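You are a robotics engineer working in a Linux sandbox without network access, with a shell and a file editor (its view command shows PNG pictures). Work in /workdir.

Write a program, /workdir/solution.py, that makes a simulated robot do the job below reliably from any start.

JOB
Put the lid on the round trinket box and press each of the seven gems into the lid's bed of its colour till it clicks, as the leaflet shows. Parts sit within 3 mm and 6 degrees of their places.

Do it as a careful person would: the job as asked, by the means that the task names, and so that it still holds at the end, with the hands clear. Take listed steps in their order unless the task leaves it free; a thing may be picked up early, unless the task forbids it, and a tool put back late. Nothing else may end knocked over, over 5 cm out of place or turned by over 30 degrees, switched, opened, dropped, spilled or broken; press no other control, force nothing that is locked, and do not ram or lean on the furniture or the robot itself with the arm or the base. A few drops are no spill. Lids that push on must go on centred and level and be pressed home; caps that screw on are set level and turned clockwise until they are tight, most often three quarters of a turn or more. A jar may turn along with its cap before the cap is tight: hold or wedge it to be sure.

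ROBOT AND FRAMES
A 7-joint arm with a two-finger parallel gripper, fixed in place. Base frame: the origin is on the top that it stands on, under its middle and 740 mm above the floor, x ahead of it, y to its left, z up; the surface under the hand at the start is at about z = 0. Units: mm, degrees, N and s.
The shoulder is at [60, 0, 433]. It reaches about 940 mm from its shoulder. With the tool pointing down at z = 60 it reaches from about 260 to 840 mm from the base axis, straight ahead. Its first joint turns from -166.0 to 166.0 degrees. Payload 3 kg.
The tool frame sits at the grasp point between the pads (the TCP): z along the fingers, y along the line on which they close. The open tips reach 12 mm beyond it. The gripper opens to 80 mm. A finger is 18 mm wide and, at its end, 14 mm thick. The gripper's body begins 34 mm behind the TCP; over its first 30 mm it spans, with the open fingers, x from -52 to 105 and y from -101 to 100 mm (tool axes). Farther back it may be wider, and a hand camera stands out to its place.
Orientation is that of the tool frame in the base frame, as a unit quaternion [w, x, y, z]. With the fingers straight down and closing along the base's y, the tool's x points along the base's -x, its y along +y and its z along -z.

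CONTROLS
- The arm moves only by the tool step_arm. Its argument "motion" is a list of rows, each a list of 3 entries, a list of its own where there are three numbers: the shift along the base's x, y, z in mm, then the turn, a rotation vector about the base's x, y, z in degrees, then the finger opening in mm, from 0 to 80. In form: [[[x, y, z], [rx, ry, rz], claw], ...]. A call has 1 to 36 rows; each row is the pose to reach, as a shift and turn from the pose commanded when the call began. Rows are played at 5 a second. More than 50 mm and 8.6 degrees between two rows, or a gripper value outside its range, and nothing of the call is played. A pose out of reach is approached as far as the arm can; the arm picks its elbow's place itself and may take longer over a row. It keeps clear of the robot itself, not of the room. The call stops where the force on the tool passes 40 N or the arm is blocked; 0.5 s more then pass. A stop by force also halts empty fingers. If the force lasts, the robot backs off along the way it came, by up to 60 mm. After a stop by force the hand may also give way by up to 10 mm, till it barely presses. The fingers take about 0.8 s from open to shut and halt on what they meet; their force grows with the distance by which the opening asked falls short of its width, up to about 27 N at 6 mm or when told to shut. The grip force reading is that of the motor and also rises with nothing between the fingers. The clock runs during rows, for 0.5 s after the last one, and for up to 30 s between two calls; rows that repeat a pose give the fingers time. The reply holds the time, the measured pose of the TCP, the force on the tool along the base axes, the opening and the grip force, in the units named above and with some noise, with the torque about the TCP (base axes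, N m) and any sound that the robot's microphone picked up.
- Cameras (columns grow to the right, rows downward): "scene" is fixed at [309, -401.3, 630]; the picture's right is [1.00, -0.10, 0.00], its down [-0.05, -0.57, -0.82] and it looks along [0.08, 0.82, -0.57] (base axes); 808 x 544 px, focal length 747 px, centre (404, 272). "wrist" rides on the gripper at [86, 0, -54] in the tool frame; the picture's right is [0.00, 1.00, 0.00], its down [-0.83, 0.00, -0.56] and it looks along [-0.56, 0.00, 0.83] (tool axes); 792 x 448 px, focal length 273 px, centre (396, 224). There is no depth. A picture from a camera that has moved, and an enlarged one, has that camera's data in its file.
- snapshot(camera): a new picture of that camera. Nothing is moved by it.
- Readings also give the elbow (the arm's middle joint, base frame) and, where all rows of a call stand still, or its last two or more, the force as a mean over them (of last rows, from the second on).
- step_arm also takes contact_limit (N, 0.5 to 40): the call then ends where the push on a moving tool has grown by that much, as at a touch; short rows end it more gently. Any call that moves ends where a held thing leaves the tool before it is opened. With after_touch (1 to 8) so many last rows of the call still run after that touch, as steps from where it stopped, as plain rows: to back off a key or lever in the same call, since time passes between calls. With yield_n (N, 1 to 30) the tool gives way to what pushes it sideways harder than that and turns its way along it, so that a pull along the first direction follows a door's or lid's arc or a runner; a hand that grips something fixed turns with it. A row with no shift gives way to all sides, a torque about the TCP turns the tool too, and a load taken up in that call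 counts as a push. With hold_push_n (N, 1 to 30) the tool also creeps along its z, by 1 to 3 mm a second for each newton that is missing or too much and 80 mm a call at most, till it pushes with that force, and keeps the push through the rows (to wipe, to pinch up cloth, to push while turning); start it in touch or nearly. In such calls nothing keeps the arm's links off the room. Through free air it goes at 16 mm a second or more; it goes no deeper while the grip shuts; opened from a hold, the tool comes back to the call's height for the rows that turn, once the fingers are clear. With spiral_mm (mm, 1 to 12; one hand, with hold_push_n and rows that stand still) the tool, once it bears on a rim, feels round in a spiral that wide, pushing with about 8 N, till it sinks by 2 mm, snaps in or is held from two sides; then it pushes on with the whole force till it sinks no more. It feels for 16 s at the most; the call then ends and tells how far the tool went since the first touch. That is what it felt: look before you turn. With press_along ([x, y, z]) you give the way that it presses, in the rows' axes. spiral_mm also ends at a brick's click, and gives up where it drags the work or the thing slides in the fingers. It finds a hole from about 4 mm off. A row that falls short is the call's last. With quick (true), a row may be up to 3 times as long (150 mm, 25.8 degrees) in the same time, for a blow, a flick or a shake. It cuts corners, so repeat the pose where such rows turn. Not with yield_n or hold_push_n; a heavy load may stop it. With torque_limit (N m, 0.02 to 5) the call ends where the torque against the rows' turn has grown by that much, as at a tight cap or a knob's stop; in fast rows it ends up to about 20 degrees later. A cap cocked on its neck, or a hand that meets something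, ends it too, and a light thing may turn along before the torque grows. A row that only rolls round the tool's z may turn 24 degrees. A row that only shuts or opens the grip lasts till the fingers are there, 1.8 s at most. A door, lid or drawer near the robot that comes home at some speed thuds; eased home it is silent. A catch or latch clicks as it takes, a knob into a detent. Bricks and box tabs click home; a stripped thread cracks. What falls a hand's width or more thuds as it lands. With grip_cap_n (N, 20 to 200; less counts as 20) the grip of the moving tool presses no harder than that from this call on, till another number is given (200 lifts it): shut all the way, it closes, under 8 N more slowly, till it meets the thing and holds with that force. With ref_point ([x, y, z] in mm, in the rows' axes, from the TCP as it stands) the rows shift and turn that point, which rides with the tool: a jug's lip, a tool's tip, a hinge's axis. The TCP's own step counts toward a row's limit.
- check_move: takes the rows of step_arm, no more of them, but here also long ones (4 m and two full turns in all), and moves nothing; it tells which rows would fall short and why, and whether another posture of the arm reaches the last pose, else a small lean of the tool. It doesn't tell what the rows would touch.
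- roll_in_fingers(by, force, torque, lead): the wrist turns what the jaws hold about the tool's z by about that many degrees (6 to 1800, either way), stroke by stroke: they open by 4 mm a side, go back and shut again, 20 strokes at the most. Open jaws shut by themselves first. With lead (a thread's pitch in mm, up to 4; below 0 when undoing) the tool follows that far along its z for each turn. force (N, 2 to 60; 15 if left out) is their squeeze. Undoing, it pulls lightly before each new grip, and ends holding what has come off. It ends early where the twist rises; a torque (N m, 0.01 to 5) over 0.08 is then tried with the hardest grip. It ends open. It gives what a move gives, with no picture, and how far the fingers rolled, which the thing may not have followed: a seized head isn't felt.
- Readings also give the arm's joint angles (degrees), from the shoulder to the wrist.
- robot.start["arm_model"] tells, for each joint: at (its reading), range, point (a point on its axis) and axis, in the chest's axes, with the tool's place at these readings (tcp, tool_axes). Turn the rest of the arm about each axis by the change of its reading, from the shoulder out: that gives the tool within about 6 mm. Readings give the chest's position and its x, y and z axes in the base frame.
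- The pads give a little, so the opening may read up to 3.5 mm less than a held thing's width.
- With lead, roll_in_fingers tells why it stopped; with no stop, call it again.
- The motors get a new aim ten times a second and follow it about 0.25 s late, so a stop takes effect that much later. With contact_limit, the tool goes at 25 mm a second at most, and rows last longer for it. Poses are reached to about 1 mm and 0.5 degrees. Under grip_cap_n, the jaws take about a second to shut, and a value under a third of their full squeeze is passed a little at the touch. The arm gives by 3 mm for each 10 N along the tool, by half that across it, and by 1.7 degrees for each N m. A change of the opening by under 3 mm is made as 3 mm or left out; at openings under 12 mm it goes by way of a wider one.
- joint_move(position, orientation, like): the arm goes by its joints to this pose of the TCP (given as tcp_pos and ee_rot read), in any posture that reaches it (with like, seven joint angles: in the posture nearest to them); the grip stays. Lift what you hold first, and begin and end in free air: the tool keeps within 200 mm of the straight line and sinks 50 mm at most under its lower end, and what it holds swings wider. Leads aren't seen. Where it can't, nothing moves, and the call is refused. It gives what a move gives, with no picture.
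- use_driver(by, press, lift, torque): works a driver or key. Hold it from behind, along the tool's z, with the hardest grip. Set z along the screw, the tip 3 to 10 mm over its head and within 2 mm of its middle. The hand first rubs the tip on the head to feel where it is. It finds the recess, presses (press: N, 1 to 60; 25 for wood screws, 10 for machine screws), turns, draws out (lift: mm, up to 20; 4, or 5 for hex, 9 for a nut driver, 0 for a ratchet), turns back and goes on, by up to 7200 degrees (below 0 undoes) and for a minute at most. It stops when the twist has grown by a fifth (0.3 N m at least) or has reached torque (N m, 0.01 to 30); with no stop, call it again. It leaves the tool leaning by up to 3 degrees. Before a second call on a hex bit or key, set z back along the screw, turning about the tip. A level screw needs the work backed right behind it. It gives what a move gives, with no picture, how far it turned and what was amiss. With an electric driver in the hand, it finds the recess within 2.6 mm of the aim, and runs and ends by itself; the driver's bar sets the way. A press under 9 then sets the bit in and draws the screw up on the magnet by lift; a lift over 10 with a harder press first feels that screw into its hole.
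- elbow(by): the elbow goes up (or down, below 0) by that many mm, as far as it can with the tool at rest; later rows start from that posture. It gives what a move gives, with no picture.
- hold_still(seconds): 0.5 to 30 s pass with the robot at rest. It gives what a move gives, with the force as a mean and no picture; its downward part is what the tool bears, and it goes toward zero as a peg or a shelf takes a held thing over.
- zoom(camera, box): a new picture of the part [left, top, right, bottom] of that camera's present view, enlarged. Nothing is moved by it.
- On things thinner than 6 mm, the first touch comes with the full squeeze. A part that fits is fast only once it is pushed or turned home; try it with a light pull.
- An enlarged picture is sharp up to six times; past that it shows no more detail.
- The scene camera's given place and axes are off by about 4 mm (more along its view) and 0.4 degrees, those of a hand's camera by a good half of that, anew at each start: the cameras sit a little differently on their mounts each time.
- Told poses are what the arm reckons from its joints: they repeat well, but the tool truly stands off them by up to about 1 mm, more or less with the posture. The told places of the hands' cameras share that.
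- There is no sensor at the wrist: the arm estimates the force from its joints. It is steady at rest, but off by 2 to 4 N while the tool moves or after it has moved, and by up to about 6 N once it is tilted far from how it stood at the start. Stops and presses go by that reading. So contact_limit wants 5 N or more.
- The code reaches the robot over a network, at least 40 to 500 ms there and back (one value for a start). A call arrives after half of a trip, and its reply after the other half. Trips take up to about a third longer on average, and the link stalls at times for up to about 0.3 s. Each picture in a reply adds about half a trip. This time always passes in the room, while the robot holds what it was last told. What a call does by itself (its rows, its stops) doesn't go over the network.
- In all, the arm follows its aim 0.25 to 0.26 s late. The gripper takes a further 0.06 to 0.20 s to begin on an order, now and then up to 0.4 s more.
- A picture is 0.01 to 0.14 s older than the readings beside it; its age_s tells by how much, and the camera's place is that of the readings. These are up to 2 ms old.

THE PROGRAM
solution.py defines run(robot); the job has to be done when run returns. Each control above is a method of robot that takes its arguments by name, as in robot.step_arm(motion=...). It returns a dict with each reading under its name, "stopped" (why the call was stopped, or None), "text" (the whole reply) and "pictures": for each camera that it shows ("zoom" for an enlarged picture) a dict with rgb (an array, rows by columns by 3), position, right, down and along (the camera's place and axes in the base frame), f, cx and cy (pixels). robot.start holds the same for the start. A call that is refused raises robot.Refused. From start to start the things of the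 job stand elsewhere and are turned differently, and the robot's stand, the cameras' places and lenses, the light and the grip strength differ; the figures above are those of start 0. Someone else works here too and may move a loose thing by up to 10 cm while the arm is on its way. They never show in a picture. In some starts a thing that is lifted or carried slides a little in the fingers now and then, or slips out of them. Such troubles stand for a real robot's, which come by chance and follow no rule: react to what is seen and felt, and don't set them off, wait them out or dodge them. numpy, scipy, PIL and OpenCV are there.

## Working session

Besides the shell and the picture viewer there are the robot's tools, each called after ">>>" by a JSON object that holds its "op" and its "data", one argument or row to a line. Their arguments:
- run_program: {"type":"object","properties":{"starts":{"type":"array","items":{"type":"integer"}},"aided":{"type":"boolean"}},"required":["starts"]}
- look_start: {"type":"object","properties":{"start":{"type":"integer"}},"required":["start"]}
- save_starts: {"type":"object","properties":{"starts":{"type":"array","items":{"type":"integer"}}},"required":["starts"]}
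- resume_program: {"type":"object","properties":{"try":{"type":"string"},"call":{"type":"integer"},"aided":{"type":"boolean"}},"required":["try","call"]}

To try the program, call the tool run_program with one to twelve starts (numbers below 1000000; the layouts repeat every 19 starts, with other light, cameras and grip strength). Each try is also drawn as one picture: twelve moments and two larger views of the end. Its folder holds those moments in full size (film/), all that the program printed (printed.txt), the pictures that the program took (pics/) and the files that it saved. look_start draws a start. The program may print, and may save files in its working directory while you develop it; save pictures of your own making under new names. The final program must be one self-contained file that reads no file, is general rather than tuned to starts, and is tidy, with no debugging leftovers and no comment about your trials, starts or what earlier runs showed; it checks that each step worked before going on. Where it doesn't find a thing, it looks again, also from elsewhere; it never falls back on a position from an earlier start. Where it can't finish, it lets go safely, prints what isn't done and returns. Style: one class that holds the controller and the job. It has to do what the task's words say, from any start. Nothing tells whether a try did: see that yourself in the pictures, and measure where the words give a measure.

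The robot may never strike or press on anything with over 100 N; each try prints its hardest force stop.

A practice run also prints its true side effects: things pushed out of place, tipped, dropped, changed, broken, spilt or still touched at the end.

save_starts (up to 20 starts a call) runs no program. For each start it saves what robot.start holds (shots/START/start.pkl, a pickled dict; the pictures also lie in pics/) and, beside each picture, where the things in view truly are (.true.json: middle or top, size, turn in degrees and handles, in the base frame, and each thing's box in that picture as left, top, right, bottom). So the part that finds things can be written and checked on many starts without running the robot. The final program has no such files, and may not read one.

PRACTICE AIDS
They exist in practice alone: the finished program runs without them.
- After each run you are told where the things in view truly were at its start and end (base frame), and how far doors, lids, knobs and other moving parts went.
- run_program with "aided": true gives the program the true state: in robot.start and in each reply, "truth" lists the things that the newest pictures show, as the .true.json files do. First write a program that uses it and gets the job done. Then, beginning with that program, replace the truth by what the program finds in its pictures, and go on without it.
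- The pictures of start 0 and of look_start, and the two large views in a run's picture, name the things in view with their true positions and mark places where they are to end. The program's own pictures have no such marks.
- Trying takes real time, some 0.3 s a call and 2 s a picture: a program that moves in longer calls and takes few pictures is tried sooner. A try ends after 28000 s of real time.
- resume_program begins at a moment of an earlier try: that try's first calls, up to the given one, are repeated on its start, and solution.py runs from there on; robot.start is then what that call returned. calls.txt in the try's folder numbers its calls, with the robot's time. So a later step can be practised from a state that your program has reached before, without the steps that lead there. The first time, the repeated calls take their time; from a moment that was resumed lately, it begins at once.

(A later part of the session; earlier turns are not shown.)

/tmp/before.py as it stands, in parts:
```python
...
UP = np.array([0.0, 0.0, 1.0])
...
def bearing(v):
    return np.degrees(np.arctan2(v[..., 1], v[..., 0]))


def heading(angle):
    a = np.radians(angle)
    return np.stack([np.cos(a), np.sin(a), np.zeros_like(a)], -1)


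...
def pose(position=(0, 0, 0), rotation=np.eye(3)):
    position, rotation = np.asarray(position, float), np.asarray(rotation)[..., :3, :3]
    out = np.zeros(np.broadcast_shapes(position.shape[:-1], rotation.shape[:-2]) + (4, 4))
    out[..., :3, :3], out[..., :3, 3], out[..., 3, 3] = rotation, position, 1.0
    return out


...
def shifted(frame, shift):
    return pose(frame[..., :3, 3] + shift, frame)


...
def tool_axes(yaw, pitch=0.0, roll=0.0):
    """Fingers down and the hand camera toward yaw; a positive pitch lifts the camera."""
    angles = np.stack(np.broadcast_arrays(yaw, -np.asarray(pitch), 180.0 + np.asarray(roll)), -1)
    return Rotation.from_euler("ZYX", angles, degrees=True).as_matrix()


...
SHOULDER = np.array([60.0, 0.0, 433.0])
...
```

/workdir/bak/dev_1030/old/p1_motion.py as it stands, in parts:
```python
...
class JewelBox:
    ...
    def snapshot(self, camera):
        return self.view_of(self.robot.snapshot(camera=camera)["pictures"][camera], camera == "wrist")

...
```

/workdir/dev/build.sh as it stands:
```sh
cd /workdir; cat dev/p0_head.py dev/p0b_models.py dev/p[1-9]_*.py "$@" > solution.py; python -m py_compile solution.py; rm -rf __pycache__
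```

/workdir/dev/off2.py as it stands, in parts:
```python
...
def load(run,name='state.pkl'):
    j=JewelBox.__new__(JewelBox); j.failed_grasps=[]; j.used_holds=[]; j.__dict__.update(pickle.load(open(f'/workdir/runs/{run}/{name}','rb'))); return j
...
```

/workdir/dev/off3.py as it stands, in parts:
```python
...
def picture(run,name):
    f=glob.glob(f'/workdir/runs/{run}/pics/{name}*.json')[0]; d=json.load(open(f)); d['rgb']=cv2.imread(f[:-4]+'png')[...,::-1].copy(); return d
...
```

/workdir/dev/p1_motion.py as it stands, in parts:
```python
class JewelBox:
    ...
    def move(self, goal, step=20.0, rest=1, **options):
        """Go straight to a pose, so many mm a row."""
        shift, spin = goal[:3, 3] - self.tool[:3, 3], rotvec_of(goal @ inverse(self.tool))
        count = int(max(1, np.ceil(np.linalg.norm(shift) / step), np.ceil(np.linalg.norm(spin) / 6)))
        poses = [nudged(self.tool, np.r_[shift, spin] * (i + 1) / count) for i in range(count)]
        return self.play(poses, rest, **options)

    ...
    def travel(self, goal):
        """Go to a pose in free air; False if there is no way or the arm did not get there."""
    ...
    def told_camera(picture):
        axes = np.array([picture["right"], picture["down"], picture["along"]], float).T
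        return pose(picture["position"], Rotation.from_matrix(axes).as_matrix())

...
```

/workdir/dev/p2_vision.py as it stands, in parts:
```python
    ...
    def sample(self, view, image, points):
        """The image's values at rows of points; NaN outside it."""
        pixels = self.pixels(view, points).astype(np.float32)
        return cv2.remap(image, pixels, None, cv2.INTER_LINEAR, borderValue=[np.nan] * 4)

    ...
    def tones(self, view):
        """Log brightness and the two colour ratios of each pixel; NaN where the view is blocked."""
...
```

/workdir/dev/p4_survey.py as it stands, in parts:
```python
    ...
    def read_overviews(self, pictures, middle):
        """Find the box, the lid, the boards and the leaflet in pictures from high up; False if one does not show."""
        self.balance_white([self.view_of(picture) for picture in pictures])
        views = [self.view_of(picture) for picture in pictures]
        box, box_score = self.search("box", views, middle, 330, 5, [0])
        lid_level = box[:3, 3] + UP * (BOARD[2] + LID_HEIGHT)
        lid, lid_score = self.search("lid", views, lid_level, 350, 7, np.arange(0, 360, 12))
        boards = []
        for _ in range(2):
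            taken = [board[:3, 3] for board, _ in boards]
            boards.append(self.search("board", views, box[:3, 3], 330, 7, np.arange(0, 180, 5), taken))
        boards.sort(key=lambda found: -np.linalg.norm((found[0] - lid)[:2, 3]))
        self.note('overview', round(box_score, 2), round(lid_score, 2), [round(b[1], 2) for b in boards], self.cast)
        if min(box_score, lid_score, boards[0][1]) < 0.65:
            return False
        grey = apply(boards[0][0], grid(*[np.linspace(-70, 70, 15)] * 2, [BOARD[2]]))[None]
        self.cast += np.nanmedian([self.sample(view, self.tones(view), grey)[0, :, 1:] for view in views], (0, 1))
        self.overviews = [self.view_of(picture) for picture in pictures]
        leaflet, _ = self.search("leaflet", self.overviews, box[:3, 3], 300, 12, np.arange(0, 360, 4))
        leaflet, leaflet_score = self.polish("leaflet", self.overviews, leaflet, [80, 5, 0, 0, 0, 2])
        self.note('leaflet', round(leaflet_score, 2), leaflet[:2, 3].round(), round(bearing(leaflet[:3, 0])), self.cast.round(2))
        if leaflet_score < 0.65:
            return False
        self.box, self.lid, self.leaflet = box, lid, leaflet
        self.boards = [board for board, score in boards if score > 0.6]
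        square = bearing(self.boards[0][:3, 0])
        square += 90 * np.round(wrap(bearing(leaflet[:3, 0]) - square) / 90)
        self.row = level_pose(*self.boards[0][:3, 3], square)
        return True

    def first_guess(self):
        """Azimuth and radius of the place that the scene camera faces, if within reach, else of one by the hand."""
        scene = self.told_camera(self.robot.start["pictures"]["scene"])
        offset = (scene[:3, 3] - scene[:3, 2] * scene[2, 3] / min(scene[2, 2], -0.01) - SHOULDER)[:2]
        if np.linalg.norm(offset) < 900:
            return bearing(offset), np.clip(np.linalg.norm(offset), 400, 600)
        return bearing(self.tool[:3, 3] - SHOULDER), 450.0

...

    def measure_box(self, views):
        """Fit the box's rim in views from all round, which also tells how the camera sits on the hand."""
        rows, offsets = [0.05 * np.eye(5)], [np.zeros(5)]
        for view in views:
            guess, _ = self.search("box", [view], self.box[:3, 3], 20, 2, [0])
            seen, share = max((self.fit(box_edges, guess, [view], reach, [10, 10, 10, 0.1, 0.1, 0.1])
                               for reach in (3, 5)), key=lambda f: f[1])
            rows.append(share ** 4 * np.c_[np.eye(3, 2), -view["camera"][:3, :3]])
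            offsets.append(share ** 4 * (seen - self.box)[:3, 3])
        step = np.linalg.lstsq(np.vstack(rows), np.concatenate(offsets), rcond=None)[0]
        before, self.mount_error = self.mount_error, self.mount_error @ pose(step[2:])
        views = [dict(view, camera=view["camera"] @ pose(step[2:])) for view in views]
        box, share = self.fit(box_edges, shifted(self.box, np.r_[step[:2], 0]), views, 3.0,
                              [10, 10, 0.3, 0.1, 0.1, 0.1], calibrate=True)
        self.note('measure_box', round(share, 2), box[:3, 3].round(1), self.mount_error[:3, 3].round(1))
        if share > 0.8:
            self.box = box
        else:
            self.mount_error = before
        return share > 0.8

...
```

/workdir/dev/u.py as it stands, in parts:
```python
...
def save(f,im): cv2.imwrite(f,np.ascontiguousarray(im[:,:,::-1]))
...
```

View /workdir/runs/043_start121/film.png

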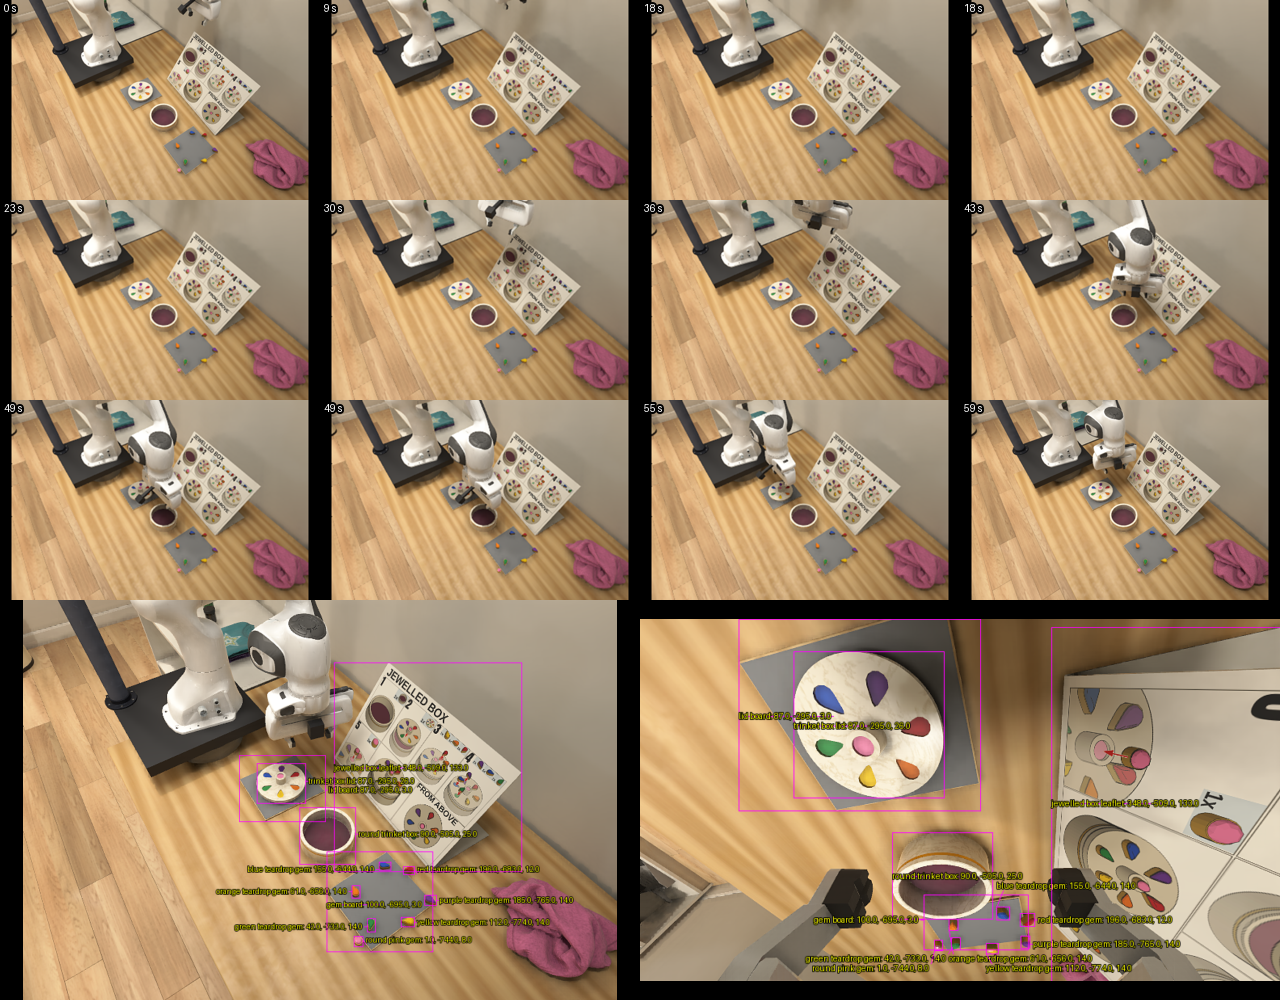

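```bash
cd /workdir && ls runs/043_start121/pics runs/043_start310/pics | head -60; cat dev/p1_motion.py
```

```text
runs/043_start121/pics:
000_scene.json
000_scene.png
000_wrist.json
000_wrist.png
003_wrist.json
003_wrist.png
007_wrist.json
007_wrist.png
011_wrist.json
011_wrist.png
014_wrist.json
014_wrist.png
017_wrist.json
017_wrist.png
021_wrist.json
021_wrist.png
024_zoom.json
024_zoom.png
026_zoom.json
026_zoom.png
029_zoom.json
029_zoom.png
031_zoom.json
031_zoom.png
034_zoom.json
034_zoom.png
036_zoom.json
036_zoom.png

runs/043_start310/pics:
000_scene.json
000_scene.png
000_wrist.json
000_wrist.png
005_wrist.json
005_wrist.png
009_wrist.json
009_wrist.png
013_wrist.json
013_wrist.png
017_wrist.json
017_wrist.png
021_wrist.json
021_wrist.png
025_wrist.json
025_wrist.png
029_wrist.json
029_wrist.png
033_wrist.json
033_wrist.png
036_zoom.json
036_zoom.png
038_zoom.json
038_zoom.png
041_zoom.json
041_zoom.png
043_zoom.json
043_zoom.png
046_zoom.json


class JewelBox:
    def __init__(self, robot):
        self.robot = robot
        self.opening = 80.0
        self.sounds = []
        self.take_reading(robot.start)
        self.lens = robot.start["pictures"]["wrist"]
        self.told_mount = inverse(self.tool) @ self.told_camera(self.lens)
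        self.mount_error = np.eye(4)
        self.cast = np.zeros(2)
        self.overviews = []
        self.box = self.lid = self.leaflet = self.row = self.box_home = None
        self.boards = []
        self.gems = {}
        self.guesses = {}
        self.unknown = []
        self.seated = []
        self.lid_pressed = False
        self.load = None
        self.failed_grasps = []
        self.used_holds = []
        self.doubted = None

    # ---------------------------------------------------------------- the arm

    def take_reading(self, reply):
        self.reading = reply
        w, x, y, z = reply["ee_rot"]
        self.tool = pose(reply["tcp_pos"], Rotation.from_quat([x, y, z, w]).as_matrix())
        self.sounds += [str(reply["heard"])] if reply.get("heard") else []
        return reply

    def play(self, poses, rest=1, **options):
        """Run through closely spaced poses; False if the arm stopped on the way."""
        start, poses = self.tool, list(poses)
        while poses:
            part, poses = poses[:21], poses[21:]
            rows = [[(p[:3, 3] - start[:3, 3]).tolist(), rotvec_of(p @ inverse(start)).tolist(), self.opening]
                    for p in part + part[-1:] * (0 if poses else rest)]
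            reply = self.take_reading(self.robot.step_arm(motion=rows, **options))
            if reply["stopped"] or "out of reach" in reply["text"]:
                if "as was asked" not in str(reply["stopped"]):
                    self.note('STOP', self.tool[:3, 3].round(), [l for l in reply["text"].split("\n") if "reach" in l or "stopped" in l])
                return False
            start = part[-1]
        return True

    def move(self, goal, step=20.0, rest=1, **options):
        """Go straight to a pose, so many mm a row."""
        shift, spin = goal[:3, 3] - self.tool[:3, 3], rotvec_of(goal @ inverse(self.tool))
        count = int(max(1, np.ceil(np.linalg.norm(shift) / step), np.ceil(np.linalg.norm(spin) / 6)))
        poses = [nudged(self.tool, np.r_[shift, spin] * (i + 1) / count) for i in range(count)]
        return self.play(poses, rest, **options)

    def feel(self, goal, step=2.0):
        """Creep to a pose; True if something was touched on the way."""
        self.move(goal, step, 1, contact_limit=7)
        return bool(self.reading["stopped"])

    def push(self, force, **options):
        self.play([self.tool] * 8, 0, hold_push_n=force, **options)

    def press(self, *forces):
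        """Push ever harder, up to a click."""
        for force in forces:
            if not self.clicked():
                self.push(force)

    def clicked(self):
        return any("snap" in sound or "click" in sound for sound in self.sounds)

    def grip(self, opening):
        self.opening = float(opening)
        return self.play([self.tool] * 3, 0)

    def holding(self):
        return self.opening == 0 and self.reading["grip_width"] > 8

    @staticmethod
    def polar(frame):
        """Azimuth and radius about the shoulder, height, wrist twist and lean of tool poses."""
        offset = frame[..., :3, 3] - SHOULDER
        lean = swing(-UP, frame[..., :3, 2])
        upright = np.einsum("...ji,...j->...i", turn(lean), frame[..., :3, 0])
        azimuth = bearing(offset)
        return np.stack([azimuth, np.hypot(offset[..., 0], offset[..., 1]), frame[..., 2, 3],
                         wrap(bearing(upright) - azimuth - 225.0), lean[..., 0], lean[..., 1]], -1)

    def arc(self, start, goal, step):
        """Poses round the shoulder that never turn the wrist through its dead angle."""
        a, b = self.polar(start), self.polar(goal)
        d = b - a
        length = np.linalg.norm([np.radians(d[0]) * max(a[1], b[1]), d[1], d[2]])
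        count = int(max(1, np.ceil(length / step), np.ceil(np.linalg.norm([d[0] + d[3], d[4], d[5]]) / 7.0)))
        q = a + d * np.linspace(0, 1, count + 1)[1:, None]
        places = SHOULDER * [1, 1, 0] + heading(q[:, 0]) * q[:, 1:2] + UP * q[:, 2:3]
        return list(pose(places, turn(np.c_[q[:, 4:], np.zeros(count)]) @ tool_axes(q[:, 0] + q[:, 3] + 225.0)))

    def strain(self, frames):
        """How awkward tool poses are for the arm: 0 if easy, infinite if out of reach."""
        axis = frames[..., None, :3, 2]
        flange = frames[..., None, :3, 3] - TOOL_LENGTH * axis - SHOULDER
        ahead = unit(np.cross(axis, np.cross(UP, flange)))
        offsets = np.arange(-60.0, 61.0, 10.0)
        link = ahead * heading(offsets)[:, :1] + np.cross(ahead, axis) * heading(offsets)[:, 1:2]
        pin, wrist = np.cross(link, axis), flange - WRIST_LINK * link
        span, line, across = np.linalg.norm(wrist, axis=-1), unit(wrist), unit(np.cross(UP, wrist))
        down = np.cross(across, line)
        bend = np.arccos(np.clip((span ** 2 + FOREARM ** 2 - UPPER_ARM ** 2) / (2 * FOREARM * span), -1, 1))
        bend += np.radians(FOREARM_KINK)
        needed = -dot(line, pin) / np.tan(bend) / np.hypot(dot(down, pin), dot(across, pin))
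        elbow = np.arcsin(np.clip(needed, -1, 1)) - np.arctan2(dot(down, pin), dot(across, pin))
        forearm = (np.cos(bend)[..., None] * line
                   + np.sin(bend)[..., None] * (np.cos(elbow)[..., None] * down + np.sin(elbow)[..., None] * across))
        nod = np.degrees(np.arctan2(dot(np.cross(forearm, axis), pin), dot(forearm, axis)))
        twist = self.polar(frames)[..., 3:4]
        roll = np.maximum(np.abs(twist), np.abs(twist - offsets))
        excess = np.maximum(np.broadcast_arrays(
            (260 - span) / 52, (span - 660) / 46, (np.abs(np.degrees(elbow)) - 15) / 30, (-14 - nod) / 15,
            (roll - 90) / 60, np.abs(needed) * 10 - 9, np.abs(offsets) / 120), 0)
        return np.where(excess.max(0) < 1, excess.sum(0), np.inf).min(-1)

    def eased(self, frame):
        """The pose, moved toward or away from the shoulder if the arm reaches it more easily there."""
        shifts = np.arange(-160.0, 161.0, 10.0)
        options = shifted(frame, np.outer(shifts, unit((frame[:3, 3] - SHOULDER) * [1, 1, 0])))
        return options[np.argmin(np.minimum(self.strain(options), 9) + np.abs(shifts) / 150)]

    # ---------------------------------------------------------------- keeping clear of things

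    def obstacles(self, ignore):
        """Points on all that is known to stand about, and the room to be left round each."""
        things = [(ROBOT_POINTS, 8.0)] + [(spot[None], 16.0) for spot in self.unknown]
        for name, frame, points, margin in (("box", self.box, BOX_POINTS, 1.0), ("lid", self.lid, LID_POINTS, 1.0),
                                            ("leaflet", self.leaflet, LEAFLET_POINTS, LEAFLET_MARGINS)):
            if frame is not None and name not in ignore:
                things.append((apply(frame, points), margin))
        placed = {colour: self.lid @ BEDS[colour] for colour in self.seated}
        things += [(apply(frame, shape_of(colour)["skin"]), 0.5)
                   for colour, frame in {**self.gems, **placed}.items() if colour not in ignore]
        return np.vstack([p for p, _ in things]), np.concatenate([np.full(len(p), m) for p, m in things])

    def ground(self, points):
        """Height of the table, the board or the closed box under the points."""
        height = np.zeros(np.shape(points)[:-1])
        for board in self.boards:
            local = (points - board[:3, 3]) @ board[:3, :3]
            height[np.all(np.abs(local[..., :2]) < BOARD[:2] + 2, -1)] = BOARD[2]
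        if self.lid_is_on():
            height[np.linalg.norm((points - self.lid[:3, 3])[..., :2], axis=-1) < LID_RADIUS] = self.lid[2, 3]
        return height

    def wrist_room(self, frames):
        """Room between the leaflet and the bulge on the left side of the wrist."""
        if self.leaflet is None:
            return np.inf
        axis = frames[:, :3, 2]
        flange = frames[:, :3, 3] - TOOL_LENGTH * axis
        ahead = unit(np.cross(axis, np.cross(UP, flange - SHOULDER)))
        bulge = apply(inverse(self.leaflet), flange - WRIST_LINK * ahead + BULGE_OFFSET * np.cross(ahead, axis))
        nearest = np.clip(bulge @ LEAFLET_AXES.T, [-210, 0], [210, 310]) @ LEAFLET_AXES
        return np.linalg.norm(bulge - nearest, axis=1) - BULGE_RADIUS

    def clearance(self, frames, opening, ignore=()):
        """Room left round the wrist, the hand and what it carries, at each pose."""
        frames, boxes = np.asarray(frames), hand_boxes(opening)
        extra = np.where(np.arange(len(boxes)) < 4, 0.0, 2.0)
        if self.load is not None:
            boxes, extra = np.concatenate([boxes, [[self.load.min(0), self.load.max(0)]]]), np.r_[extra, 0.0]
        tips = grid([-9, 0, 9], [-opening / 2 - 7, opening / 2 + 7], [FINGERTIP])
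        world = apply(frames, np.vstack([grid(*box.T) for box in boxes] + [tips]))
        room = (world[..., 2] - self.ground(world) - np.r_[np.repeat(extra, 8), np.zeros(6)]).min(1)
        room = np.minimum(room, self.wrist_room(frames))
        points, margins = self.obstacles(ignore)
        for first in range(0, len(frames), 32):
            part = slice(first, first + 32)
            for i, box in enumerate(boxes):
                corners = world[part, 8 * i:8 * i + 8].reshape(-1, 3)
                near = np.all((points > corners.min(0) - 30) & (points < corners.max(0) + 30), 1)
                if near.any():
                    out = np.abs(apply(inverse(frames[part]), points[near]) - box.mean(0)) - (box[1] - box[0]) / 2
                    gap = np.linalg.norm(np.maximum(out, 0), axis=-1) + np.minimum(out.max(-1), 0)
                    room[part] = np.minimum(room[part], (gap - margins[near]).min(1) - extra[i])
        return room

    def route(self, goal):
        """A clear way to the goal: up, across and down. With a load it keeps as low as it can."""
        width = self.reading["grip_width"] if self.holding() else max(self.opening, self.reading["grip_width"])
        need = min(8.0, self.clearance([self.tool, goal], width).min() - 0.5)
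        lowest = max(self.tool[2, 3], goal[2, 3])
        far = np.linalg.norm((goal - self.tool)[:2, 3]) > 60
        for height in np.arange(max(lowest, 110) if far and not self.holding() else lowest, max(lowest, 420) + 1, 12):
            lifted = [self.eased(shifted(p, UP * (height - p[2, 3])))
                      for p in (self.tool, goal) if height > p[2, 3] + 1]
            stops = [self.tool] + lifted + [goal]
            legs = list(zip(stops, stops[1:]))
            if self.clearance([p for a, b in legs for p in self.arc(a, b, 8.0)], width).min() >= need:
                return [p for a, b in legs for p in self.arc(a, b, 22.0 if self.holding() else 40.0)]
        return None

    def raise_elbow(self):
        for _ in range(4):
            swing_before = abs(self.reading["joint angles"][2])
            if swing_before > 30:
                self.take_reading(self.robot.elbow(by=200))
            if abs(self.reading["joint angles"][2]) > swing_before - 5:
                return

    def untwist(self):
        """Bring a wrist that has flipped over back to its usual posture, high up and away from the leaflet."""
        self.move(self.eased(shifted(self.tool, UP * max(0, 220 - self.tool[2, 3]))))
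        azimuth = bearing(self.tool[:3, 3] - SHOULDER)
        if self.leaflet is not None:
            azimuth += 15 * np.sign(wrap(azimuth - bearing(self.leaflet[:3, 3] - SHOULDER)))
        orientation = np.roll(Rotation.from_matrix(tool_axes(azimuth + 225.0)).as_quat(), 1)
        place = SHOULDER * [1, 1, 0] + 460 * heading(azimuth) + 380 * UP
        try:
            self.take_reading(self.robot.joint_move(position=place.tolist(), orientation=orientation.tolist(),
                                                    like=[float(azimuth), 0, 0, 125, 0, 55, -45]))
        except self.robot.Refused as refusal:
            print("The wrist could not be turned back:", refusal)

    def travel(self, goal):
        """Go to a pose in free air; False if there is no way or the arm did not get there."""
        if abs(self.reading["joint angles"][4]) > 110 and self.tool[2, 3] > 60:
            self.untwist()
        way = self.route(goal)
        if way is None:
            return False
        self.play(way, 2)
        if not self.holding() and goal[2, 3] > 60:
            self.raise_elbow()
        return gap_between(self.tool, goal) < 4 and np.linalg.norm(rotvec_of(goal @ inverse(self.tool))) < 2

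    # ---------------------------------------------------------------- taking pictures

    @staticmethod
    def told_camera(picture):
        axes = np.array([picture["right"], picture["down"], picture["along"]], float).T
        return pose(picture["position"], Rotation.from_matrix(axes).as_matrix())

    def view_of(self, picture, at_load=False):
        """A hand camera picture with its place, and the bodies that block its view."""
        told = self.told_camera(picture)
        tool = told @ inverse(self.told_mount)
        half = self.reading["grip_width"] / 2
        blockers = [apply(tool, (grid(*(box + [[-1.5, 0.5, 0], [1.5, 2, 1]]).T) + [0, half, 0]) * [1, side, 1])
                    for box in FINGER_BOXES for side in (1, -1)]
        if self.load is not None and not at_load:
            blockers.append(apply(tool, self.load + 2 * unit(self.load - self.load.mean(0))))
        return {"rgb": np.asarray(picture["rgb"]), "camera": told @ self.mount_error, "tool": tool,
                "f": picture["f"], "centre": np.array([picture["cx"], picture["cy"]]) - 0.5, "blockers": blockers}

    def hand_pixels(self, tools, points):
        """Where points would lie in the hand camera's plain picture."""
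        local = apply(inverse(tools @ self.told_mount @ self.mount_error), points)
        return local[..., :2] / np.maximum(local[..., 2:], 1) * self.lens["f"] + [self.lens["cx"], self.lens["cy"]]

    def close_up(self, points, at_load=False):
        """An enlarged hand camera picture that holds the points."""
        size = np.array(self.lens["rgb"].shape[1::-1])
        pixels = self.hand_pixels(self.tool, points)
        half = size / 2 * np.clip((np.ptp(pixels, axis=0) / size).max(), 1 / 6, 1)
        middle = np.clip((pixels.min(0) + pixels.max(0)) / 2, half, size - half)
        box = np.round(np.r_[middle - half, middle + half]).astype(int).tolist()
        return self.view_of(self.robot.zoom(camera="wrist", box=box)["pictures"]["zoom"], at_load)

    @staticmethod
    def around(target, radius):
        return target + np.vstack([ring(radius, 0, 8), np.outer([1, -1], UP) * min(radius, 22)])

    def look(self, target, radius, side, elevation, distance):
        """A close-up of the place round the target, from about the given side (0 is beyond it); or None."""
        q = grid([0, 20, -20, 40, -40, 65, -65], [0, 12, 24], [0, 25, -25, 50, -50], [0, 15, -12, 30], [1, 1.3])
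        azimuth = bearing(target - SHOULDER) + side + q[:, 0]
        rise = np.radians(np.minimum(elevation + q[:, 1], 80))[:, None]
        eyes = target + distance * q[:, 4:] * (heading(azimuth) * np.cos(rise) + UP * np.sin(rise))
        axes = tool_axes(azimuth + q[:, 2], q[:, 3])
        tools = pose(eyes - axes @ self.told_mount[:3, 3], axes)
        pixels = self.hand_pixels(tools, self.around(target, radius))
        height, width = self.lens["rgb"].shape[:2]
        aside = np.abs(pixels[..., 0] - width / 2)
        seen = ((aside < width / 2 - 10) & (pixels[..., 1] > 8) & (pixels[..., 1] < height - 20)
                & ((pixels[..., 1] < 0.65 * height) | (aside < 0.12 * width))).all(1)
        cost = np.abs(q[:, :4]) @ [1, 1.5, 0.3, 0.6] + 60 * q[:, 4] + 60 * self.strain(tools)
        order = [i for i in np.argsort(cost) if seen[i] and cost[i] < np.inf and self.in_sight(eyes[i], target)]
        self.opening = 0.0 if self.holding() else 80.0
        clear = (tools[i] for i in order if self.clearance(tools[i:i + 1], 80)[0] > 12)
        for tool in itertools.islice(clear, 3):
            if self.travel(tool):
                return self.close_up(self.around(target, radius))
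        return None

    def in_sight(self, eye, target):
        """False if the box stands between the eye and a target beside it."""
        if self.box is None or target[2] > BOX_HEIGHT - 10:
            return True
        ray = np.linspace(target, eye, 60) - self.box[:3, 3]
        over_box = np.hypot(ray[:, 0], ray[:, 1]) < LID_RADIUS + 8
        return not np.any(over_box & (ray[:, 2] < LID_SEATED + 5) & (ray[:, 2] > 15))

    def looks(self, target, radius, distance, stations):
        """Close-ups from several (side, elevation) stations, the nearest end first."""
        here = wrap(self.polar(self.tool)[3] + 225.0 - 180.0) + 180.0
        stations = sorted(stations, reverse=bool(here > 225 or here < 45))
        views = [self.look(target, radius, side, elevation, distance) for side, elevation in stations]
        return [view for view in views if view is not None]
```

```bash
cd /workdir && grep -n "ROBOT_POINTS" -A3 dev/p0*.py | head -20; cat dev/x_first.py; ls shots | wc -l; cat > dev/t28.py <<'E'
import pickle, glob, json, numpy as np, os
S=np.array([60,0,433.])
rows=[]
for d in sorted(glob.glob('/workdir/shots/*'), key=lambda p:int(os.path.basename(p))):
    st=pickle.load(open(d+'/start.pkl','rb'))
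    tr={}
    for f in glob.glob(d+'/**/*.true.json',recursive=True):
        j=json.load(open(f))
        j=j if isinstance(j,list) else j.get('things',j)
        for t in j: tr[t['name']]=t
    if 'round trinket box' not in tr: 
        print(d,'nobox'); continue
    b=tr['round trinket box']; p=np.array(b.get('middle',b.get('top')))
    sc=st['pictures']['scene']; pos=np.array(sc['position']); al=np.array(sc['along'])
    off=(pos-al*pos[2]/min(al[2],-.01)-S)[:2]
    r=np.linalg.norm(off); g=S[:2]+off/r*np.clip(r,400,600)
    rowdir=np.arctan2(p[1],p[0])-np.arctan2(90,505)
    n=np.array([-np.sin(rowdir),np.cos(rowdir)])
    hand=np.array(st['tcp_pos'])[:2]
    rows.append((int(os.path.basename(d)),np.degrees(rowdir),r,(g-p[:2])@n,(hand-p[:2])@n, np.degrees(np.arctan2(*(hand-S[:2])[::-1])-np.arctan2(*(p[:2]-S[:2])[::-1]))))
a=np.array(rows); np.set_printoptions(suppress=True,linewidth=150)
print(a[np.argsort(-a[:,3])][:12].round())
print('hand',np.sort(a[:,4]).round()); print(np.sort(a[:,5]).round()); print(np.unique(a[:,1].round()))
E
python dev/t28.py
```

```text
dev/p0b_models.py:101:ROBOT_POINTS = np.vstack([grid(np.linspace(*STAND[:, 0], 30), np.linspace(*STAND[:, 1], 30), STAND[:, 2])]
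dev/p0b_models.py-102-                         + [ring(85, z, 24) + SHOULDER * [1, 1, 0] for z in range(110, 500, 25)])
dev/p0b_models.py-103-BOX_POINTS = np.vstack([ring(BOX_RADII[1], z, 60) for z in (5, 20, 35, BOX_HEIGHT)]
dev/p0b_models.py-104-                       + [ring(r, BOX_HEIGHT, 24) for r in (20, 45)])
# practice only: ignores the scene camera, and stops once box and lid are measured
def run(robot):
    j=JewelBox(Logged(robot))
    j.first_guess=lambda: (bearing(j.tool[:3,3]-SHOULDER),450.0)
    def go():
        print(j.find_workplace(),j.reading['time_s'],j.locate_box(),j.locate_lid(),'box',j.box[:2,3].round(1),'lid',j.lid[:2,3].round(1),'row',j.row[:2,3].round(),bearing(j.row[:3,0]).round(1),'leaflet',apply(j.leaflet,[0,79,133]).round(),bearing(j.leaflet[:3,0]).round(1),len(j.boards))
    guarded(go)
62Traceback (most recent call last):
  File "/workdir/dev/t28.py", line 17, in <module>
    rowdir=np.arctan2(p[1],p[0])-np.arctan2(90,505)
                      ~^^^
IndexError: too many indices for array: array is 0-dimensional, but 1 were indexed
```

```bash
cd /workdir && f=$(find shots/300 -name '*.true.json' | head -1); head -c 500 $f; echo; grep -n "^STAND" -A2 dev/p0*.py
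```

```text
{"time_s": 0.0, "things": [{"name": "round trinket box", "centre": [90.0, -505.0, 25.0], "size": [132.0, 132.0, 50.0], "yaw": -90.0, "tilt": 0, "foot_top_z": [0.0, 50.0], "box": [311, 0, 411, 27]}, {"name": "trinket box lid", "centre": [103.0, -285.0, 26.0], "size": [132.0, 130.0, 39.0], "yaw": -109.0, "tilt": 0, "foot_top_z": [6.0, 45.0], "box": [519, 0, 638, 43]}, {"name": "red teardrop gem", "centre": [41.0, -665.0, 14.0], "size": [17.0, 27.0, 16.0], "yaw": -32.0, "tilt": 0, "foot_top_z": [6.
dev/p0_head.py:118:STAND = np.array([[-200, -130, 70], [146, 214, 100]], float)
dev/p0_head.py-119-FINGERTIP, PAD_GIVE = 12.0, 1.0
dev/p0_head.py-120-PADS = pose(UP * (FINGERTIP - 3))
```

```bash
cd /workdir && sed -i "s/b.get('middle',b.get('top'))/b['centre']/" dev/t28.py && python dev/t28.py
```

```text
[[  17.  -84.  411.  160.  -27.   -3.]
 [  12.   12.  335.  155. -383.  -56.]
 [ 336.  -72.  364.  144. -262.  -36.]
 [   7.  -90.  443.  143. -111.  -15.]
 [ 317.  -72.  337.  129.  185.   28.]
 [ 310.    0.  445.  121.  256.   48.]
 [ 307.  -77.  461.  114.  212.   25.]
 [  19.   34.  382.  110.  250.   29.]
 [ 330.  -90.  623.  109.  290.   43.]
 [ 321.  -84.  394.  107.  104.   11.]
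 [   0.   34.  604.  107. -252.  -27.]
 [ 319.  -90.  454.  107. -241.  -31.]]
hand [-401. -397. -383. -363. -352. -331. -329. -315. -308. -298. -287. -268. -262. -257. -252. -249. -241. -208. -190. -147. -145. -135. -133. -121.
 -121. -115. -111. -105.  -98.  -92.  -56.  -52.  -45.  -39.  -34.  -27.    3.    7.   46.   60.   84.   97.  104.  105.  112.  117.  124.  130.
  143.  165.  185.  198.  212.  227.  236.  236.  250.  256.  257.  260.  290.  329.]
[-56. -51. -51. -48. -45. -44. -42. -42. -40. -39. -38. -36. -36. -34. -31. -29. -27. -27. -24. -22. -18. -18. -17. -17. -16. -15. -15. -13. -13.
 -12.  -7.  -6.  -5.  -5.  -4.  -3.   1.   2.   7.   9.  11.  11.  11.  13.  15.  16.  18.  19.  22.  25.  27.  27.  28.  28.  29.  38.  39.  39.
  40.  41.  43.  48.]
[-90. -88. -84. -80. -77. -75. -72. -70. -69. -46.   0.  12.  34.  45.  55.]
```

```bash
cd /workdir && cat dev/ed.py; python - <<'E'
import sys; sys.path.insert(0,'dev')
from ed import *
p='dev/p4_survey.py'
s=open(p).read()
a=s.index('    def first_guess(self):'); b=s.index('    def measure_box(self, views):')
s=s[:a]+'''    def likely_places(self):
        """Azimuths and radii to look down from: what the scene camera faces, then close to the robot all round."""
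        scene = self.told_camera(self.robot.start["pictures"]["scene"])
        faced = (scene[:3, 3] - scene[:3, 2] * scene[2, 3] / min(scene[2, 2], -0.01) - SHOULDER)[:2]
        places = [(bearing(faced), np.clip(np.linalg.norm(faced), 400, 600))] if np.linalg.norm(faced) < 900 else []
        hand = bearing(self.tool[:3, 3] - SHOULDER)
        return places + [(np.clip(hand + aside, -105, 105), 330.0) for aside in (0, -30, 30, -55, 55, -15, 15)]

    def find_workplace(self):
        """Look down from high up, on one place after another, until all the things show."""
        places = self.likely_places()
        self.move(shifted(self.tool, UP * max(0, 400 - self.tool[2, 3])), 40)
        for azimuth, radius in places:
            foot, pictures = SHOULDER * [1, 1, 0], []
            for side in (270, 100):
                self.travel(pose(foot + heading(azimuth) * radius + UP * 420, tool_axes(azimuth + side, 15)))
                pictures.append(self.robot.snapshot(camera="wrist")["pictures"]["wrist"])
            if self.read_overviews(pictures, foot + heading(azimuth) * max(radius, 450)):
                return True
        return False

'''+s[b:]
old='''        self.cast += np.nanmedian([self.sample(view, self.tones(view), grey)[0, :, 1:] for view in views], (0, 1))
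'''
new='''        tints = np.vstack([self.sample(view, self.tones(view), grey)[0, :, 1:] for view in views])
        if np.isnan(tints).all():
            return False
        self.cast += np.nanmedian(tints, 0)
'''
assert old in s
s=s.replace(old,new)
open(p,'w').write(s)
E
grep -n "def balance_white" -A14 dev/p2_vision.py dev/p3_find.py; grep -n "def search" -A32 dev/p3_find.py; cat runs/043_start310/notes.txt
```

```text
def sub(f,a,b,n=1):
    s=open(f).read(); assert s.count(a)>=1,(f,a); open(f,'w').write(s.replace(a,b) if n==0 else s.replace(a,b,n))
def between(f,a,b,new):
    s=open(f).read(); i=s.index(a); k=s.index(b,i) if b else len(s); open(f,'w').write(s[:i]+new+s[k:])
dev/p2_vision.py:36:    def balance_white(self, views):
dev/p2_vision.py-37-        """Find the camera's colour cast from the two commonest colours, wood and grey."""
dev/p2_vision.py-38-        self.cast = np.zeros(2)
dev/p2_vision.py-39-        colours = np.vstack([self.tones(dict(view))[::2, ::2, 1:].reshape(-1, 2) for view in views])
dev/p2_vision.py-40-        counts = np.histogram2d(*colours[np.isfinite(colours[:, 0])].T, 120, [[-0.405, 0.795]] * 2)[0]
dev/p2_vision.py-41-        counts = cv2.GaussianBlur(counts, (0, 0), 1.5)
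dev/p2_vision.py-42-        casts = grid(*[np.arange(-25, 26)] * 2).astype(int)
dev/p2_vision.py-43-        grey, wood = (counts[tuple((casts + 40 + np.round(100 * colour).astype(int)).T)] for colour in (0 * WOOD, WOOD))
dev/p2_vision.py-44-        self.cast = casts[np.argmax(wood * np.sqrt(grey))] / 100
dev/p2_vision.py-45-
dev/p2_vision.py-46-    def likeness(self, view, kind):
dev/p2_vision.py-47-        """How well each pixel suits a kind of surface, from 0 to 1."""
dev/p2_vision.py-48-        if kind not in view:
dev/p2_vision.py-49-            tones = self.tones(view)
dev/p2_vision.py-50-            light, colour = tones[..., 0], tones[..., 1:]
[16 #7] overview 0.55 0.86 [np.float64(0.68), np.float64(0.74)] [ 0.02 -0.04] | F [0, -1, 1] w 80.0  
[33 #13] overview 0.93 0.86 [np.float64(0.92), np.float64(0.84)] [ 0.02 -0.04] | F [1, -1, 0] w 80.0  
[33 #13] leaflet 0.2 [203.  90.] 0 [nan nan] | F [1, -1, 0] w 80.0  
[54 #18] STOP [101. 448. 421.] ['stopped in row 6: the force on the tool passed its limit at 40 N (the readings are from after the stop); the commanded pose is now the measured one'] | F [-5, -10, 3] w 80.0 stopped in row 6: the force on the tool passed its 
[54 #19] overview 0.47 0.45 [np.float64(0.62), np.float64(0.64)] [ 0.03 -0.04] | F [-5, -10, 3] w 80.0 stopped in row 6: the force on the tool passed its 
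[70 #25] overview 0.81 0.79 [np.float64(0.75), np.float64(0.8)] [ 0.03 -0.03] | F [1, -1, 0] w 80.0  
[70 #25] leaflet 0.93 [460. 251.] -2 [ 0.   -0.06] | F [1, -1, 0] w 80.0  
[89 #33] measure_box 0.96 [505.2  90.1  -0. ] [ 3.   4.2 -1.3] | F [0, -2, 0] w 80.0  
[97 #37] locate_lid None 0.85 [304.  103.   23.5] [302.8 105.1  23.7] 0.1 | F [1, -2, 1] w 80.0  
```

```bash
cd /workdir && cat dev/off3.py | head -50; grep -n "def search" -A32 dev/p2_vision.py; grep -n "def sample" -A22 dev/p2_vision.py; grep -n "def tones" -A14 dev/p2_vision.py;  grep -n "def score" -A25 dev/p2_vision.py
```

```text
exec(open('/workdir/dev/off2.py').read())
import os
def picture(run,name):
    f=glob.glob(f'/workdir/runs/{run}/pics/{name}*.json')[0]; d=json.load(open(f)); d['rgb']=cv2.imread(f[:-4]+'png')[...,::-1].copy(); return d
def names(run,kind): return [os.path.basename(f)[:-5] for f in sorted(glob.glob(f'/workdir/runs/{run}/pics/*_{kind}.json'))]
def begin(run):
    """A controller as it stands after find_workplace, from the pictures of a run."""
    j=JewelBox.__new__(JewelBox); j.load=None; j.mount_error=np.eye(4); j.cast=np.zeros(2); j.seated=[]; j.gems={}; j.unknown=[]; j.failed_grasps=[]; j.used_holds=[]
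    j.reading={'grip_width':80.0}; j.lens=picture(run,'000_wrist')
    c,s=0.83/np.hypot(.83,.56),0.56/np.hypot(.83,.56)
    j.told_mount=pose([86,0,-54],np.array([[0,1,0],[-c,0,-s],[-s,0,c]]).T)
    scene=j.told_camera(picture(run,'000_scene')); middle=scene[:3,3]-scene[:3,2]*scene[2,3]/scene[2,2]
    azimuth,radius=bearing(middle-SHOULDER),np.clip(np.linalg.norm((middle-SHOULDER)[:2]),400,600)
    w=names(run,'wrist')[1:3]
    j.ok=j.read_overviews([picture(run,n) for n in w],SHOULDER*[1,1,0]+heading(azimuth)*radius)
    return j
82:    def search(self, name, views, middle, radius, step, yaws, avoid=()):
83-        """The level pose near the middle at which a thing shows best, and how well it shows."""
84-        places = grid(*[np.arange(-radius, radius + 1, step)] * 2, [0])
85-        places = middle + places[np.linalg.norm(places, axis=1) <= radius]
86-        for spot in avoid:
87-            places = places[np.linalg.norm((places - spot)[:, :2], axis=1) > 150]
88-        frames = pose(places[:, None], turn(np.outer(yaws, UP))).reshape(-1, 4, 4)
89-        best = frames[self.resemblance(name, frames, views).argmax()]
90-        return self.polish(name, views, best, [2 * step, 2 * step, 0, 0, 0, 2 * np.ptp(yaws[:2])])
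91-
92-    def polish(self, name, views, frame, spread):
93-        """Move a pose to where the thing shows best; spread is how far it may be off along and about its axes."""
94-        nudges = np.random.default_rng(0).uniform(-1, 1, (6 ** np.count_nonzero(spread) + 800, 6)) * spread
95-        for size in (1.0, 0.65, 0.65, 0.3, 0.2):
96-            score = self.resemblance(name, frame @ pose(size * nudges[:, :3], turn(size * nudges[:, 3:])), views)
97-            weight = np.exp((score - score.max()) / 0.015)
98-            step = weight @ nudges / weight.sum() * size
99-            frame = frame @ pose(step[:3], turn(step[3:]))
100-        return frame, score.max()
101-
102-    def find_edges(self, view, points, across, span, brightness):
103-        """How far across each model edge the picture's edge lies, and how clear it is."""
104-        offsets = np.linspace(-span, span, 29)
105-        pixel = np.linalg.norm(points - view["camera"][:3, 3], axis=1)[:, None] / view["f"]
106-        lines = (points[:, None] + (offsets + side * pixel)[..., None] * across[:, None] for side in (-1.5, 1.5))
107-        before, after = (self.sample(view, view["tones"], line) for line in lines)
108-        contrast = np.linalg.norm((after - before) * [brightness, 1, 1], axis=2)
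109-        seen = np.isfinite(contrast).all(1)
110-        contrast = np.nan_to_num(contrast)
111-        best = np.argmax(contrast * (1 - 0.5 * (offsets / span) ** 2), 1)
112-        near = (np.abs(np.arange(29) - best[:, None]) <= 2) * contrast ** 4 + 1e-12
113-        clearness = np.clip((contrast[np.arange(len(best)), best] - 0.03) / 0.07, 0, 1)
114-        return np.where(seen, near @ offsets / near.sum(1), np.nan), clearness
14:    def sample(self, view, image, points):
15-        """The image's values at rows of points; NaN outside it."""
16-        pixels = self.pixels(view, points).astype(np.float32)
17-        return cv2.remap(image, pixels, None, cv2.INTER_LINEAR, borderValue=[np.nan] * 4)
18-
19-    def covered(self, view, bodies):
20-        """The pixels that convex bodies, each given by its corners, take up."""
21-        mask = np.zeros(view["rgb"].shape[:2], np.uint8)
22-        for corners in bodies:
23-            outline = np.clip(np.round(self.pixels(view, corners)), -20000, 20000).astype(np.int32)
24-            cv2.fillConvexPoly(mask, cv2.convexHull(outline), 1)
25-        return mask > 0
26-
27-    def tones(self, view):
28-        """Log brightness and the two colour ratios of each pixel; NaN where the view is blocked."""
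29-        if "tones" not in view:
30-            logs = np.log(cv2.GaussianBlur(view["rgb"].astype(np.float32), (0, 0), 1.0) + 4)
31-            tones = np.dstack([logs[..., 1] - np.median(logs[..., 1]), -np.diff(logs, axis=2) - self.cast])
32-            tones[self.covered(view, view["blockers"])] = np.nan
33-            view["tones"] = tones.astype(np.float32)
34-        return view["tones"]
35-
36-    def balance_white(self, views):
27:    def tones(self, view):
28-        """Log brightness and the two colour ratios of each pixel; NaN where the view is blocked."""
29-        if "tones" not in view:
30-            logs = np.log(cv2.GaussianBlur(view["rgb"].astype(np.float32), (0, 0), 1.0) + 4)
31-            tones = np.dstack([logs[..., 1] - np.median(logs[..., 1]), -np.diff(logs, axis=2) - self.cast])
32-            tones[self.covered(view, view["blockers"])] = np.nan
33-            view["tones"] = tones.astype(np.float32)
34-        return view["tones"]
35-
36-    def balance_white(self, views):
37-        """Find the camera's colour cast from the two commonest colours, wood and grey."""
38-        self.cast = np.zeros(2)
39-        colours = np.vstack([self.tones(dict(view))[::2, ::2, 1:].reshape(-1, 2) for view in views])
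40-        counts = np.histogram2d(*colours[np.isfinite(colours[:, 0])].T, 120, [[-0.405, 0.795]] * 2)[0]
41-        counts = cv2.GaussianBlur(counts, (0, 0), 1.5)
```

```bash
cd /workdir && python -c "
from PIL import Image
a=[Image.open(f'runs/043_start310/pics/{n}_wrist.png') for n in ('013','017')]
o=Image.new('RGB',(792,896))
for i,x in enumerate(a): o.paste(x,(0,448*i))
o.save('/tmp/o.png')"
```

```text
(no output)
```

View /tmp/o.png

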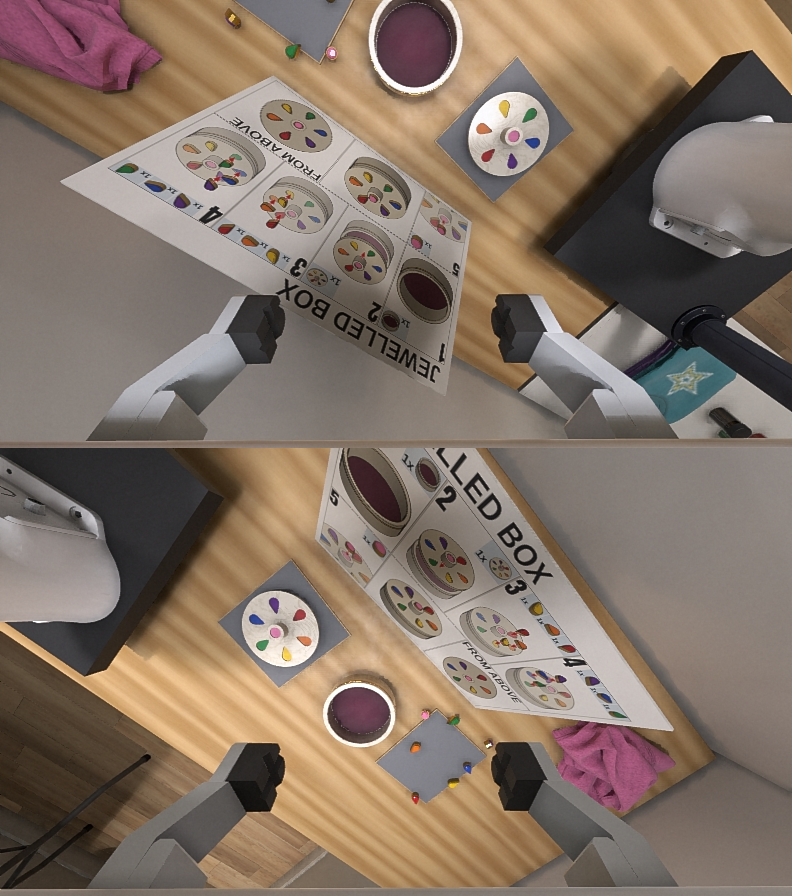

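```bash
cd /workdir && sh dev/build.sh dev/x_common.py dev/x_first.py >/dev/null 2>&1; cat dev/off2.py | head -30; grep -n "def resemblance" -A24 dev/p2_vision.py; cat > dev/t29.py <<'E'
exec(open('/workdir/dev/off3.py').read())
run='043_start310'
j=JewelBox.__new__(JewelBox); j.load=None; j.mount_error=np.eye(4); j.cast=np.zeros(2); j.seated=[]; j.gems={}; j.unknown=[]
j.reading={'grip_width':80.0}; j.lens=picture(run,'000_wrist')
c,s=0.83/np.hypot(.83,.56),0.56/np.hypot(.83,.56)
j.told_mount=pose([86,0,-54],np.array([[0,1,0],[-c,0,-s],[-s,0,c]]).T)
j.note=lambda *a:print(*a)
old=j.search
def search(*a,**k):
    r=old(*a,**k); print(a[0],r[0][:3,3].round(),round(bearing(r[0][:3,0])),round(r[1],2)); return r
j.search=search
print(j.read_overviews([picture(run,n) for n in ('013','017')],SHOULDER*[1,1,0]+heading(35)*450))
E
python dev/t29.py
```

```text
import pickle, json, glob, numpy as np, cv2, time
D='/workdir/dev/'
exec(''.join(open(f).read() for f in [D+'p0_head.py',D+'p0b_models.py']+sorted(glob.glob(D+'p[1-9]_*.py'))+[D+'x_common.py']))
np.set_printoptions(precision=2,suppress=True,linewidth=200)
JewelBox.note=lambda j,*a: print('   ',*a)
def load(run,name='state.pkl'):
    j=JewelBox.__new__(JewelBox); j.failed_grasps=[]; j.used_holds=[]; j.__dict__.update(pickle.load(open(f'/workdir/runs/{run}/{name}','rb'))); return j
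def view(j,run,n,width=80.,**k):
    f=glob.glob(f'/workdir/runs/{run}/pics/{n:03d}_*.json')[0]; d=json.load(open(f))
    d['rgb']=cv2.imread(f[:-4]+'png')[...,::-1].copy(); j.reading=dict(j.reading,grip_width=width)
    return j.view_of(d,**k)
def draw(j,v,edges,F,col=(0,255,255),im=None):
    im=v['rgb'].copy() if im is None else im
    P,_=edges(apply(inverse(F),v['camera'][:3,3]))
    for p in j.pixels(v,apply(F,P)): cv2.circle(im,tuple(np.round(p*16).astype(int)),24,col,-1,cv2.LINE_AA,4)
    return im
def picmap(run):
    calls=[int(l.split()[0]) for l in open(f'/workdir/runs/{run}/log.txt') if l.split()[1:2]==['zoom']]
    pics=sorted(int(f.split('/')[-1].split('_')[0]) for f in glob.glob(f'/workdir/runs/{run}/pics/*_zoom.json'))
    return dict(zip(calls,pics))
def views_before(j,run,call,k=3,**kw):
    m=picmap(run); return [view(j,run,m[c],**kw) for c in sorted(c for c in m if c<=call)[-k:]]
def montage(ims,cols,W,out='/workdir/view/m.png'):
    ims=[cv2.resize(np.ascontiguousarray(i),(W,int(i.shape[0]*W/i.shape[1])),interpolation=cv2.INTER_AREA) for i in ims]
    H=max(i.shape[0] for i in ims); ims=[np.pad(i,((0,H-i.shape[0]),(0,0),(0,0))) for i in ims]
    while len(ims)%cols: ims.append(ims[0]*0)
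    cv2.imwrite(out,np.vstack([np.hstack(ims[i:i+cols]) for i in range(0,len(ims),cols)])[...,::-1])
72:    def resemblance(self, name, frames, views):
73-        """How much the views look like the thing at each of the poses, from 0 to 1."""
74-        score = np.zeros(len(frames))
75-        for (kind, points, weight), first in itertools.product(LOOKS[name], range(0, len(frames), 30000)):
76-            spots = apply(frames[first:first + 30000], points)
77-            marks = np.array([self.sample(view, self.likeness(view, kind), spots) for view in views])
78-            seen = np.isfinite(marks).sum((0, 2))
79-            score[first:first + 30000] += weight * (np.nansum(marks, (0, 2)) + 0.1) / (seen + 0.5)
80-        return score
81-
82-    def search(self, name, views, middle, radius, step, yaws, avoid=()):
83-        """The level pose near the middle at which a thing shows best, and how well it shows."""
84-        places = grid(*[np.arange(-radius, radius + 1, step)] * 2, [0])
85-        places = middle + places[np.linalg.norm(places, axis=1) <= radius]
86-        for spot in avoid:
87-            places = places[np.linalg.norm((places - spot)[:, :2], axis=1) > 150]
88-        frames = pose(places[:, None], turn(np.outer(yaws, UP))).reshape(-1, 4, 4)
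89-        best = frames[self.resemblance(name, frames, views).argmax()]
90-        return self.polish(name, views, best, [2 * step, 2 * step, 0, 0, 0, 2 * np.ptp(yaws[:2])])
91-
92-    def polish(self, name, views, frame, spread):
93-        """Move a pose to where the thing shows best; spread is how far it may be off along and about its axes."""
94-        nudges = np.random.default_rng(0).uniform(-1, 1, (6 ** np.count_nonzero(spread) + 800, 6)) * spread
95-        for size in (1.0, 0.65, 0.65, 0.3, 0.2):
96-            score = self.resemblance(name, frame @ pose(size * nudges[:, :3], turn(size * nudges[:, 3:])), views)
box [505.  90.   0.] 0 0.93
lid [304. 104.  24.] -9 0.86
board [300. 105.   0.] 171 0.84
board [ 462. -251.    0.] 7 0.92
overview 0.93 0.86 [np.float64(0.92), np.float64(0.84)] [ 0.02 -0.04]
leaflet [460. 247.   0.] -1 0.88
leaflet 0.88 [459. 247.] -1 [0.03 0.02]
True
```

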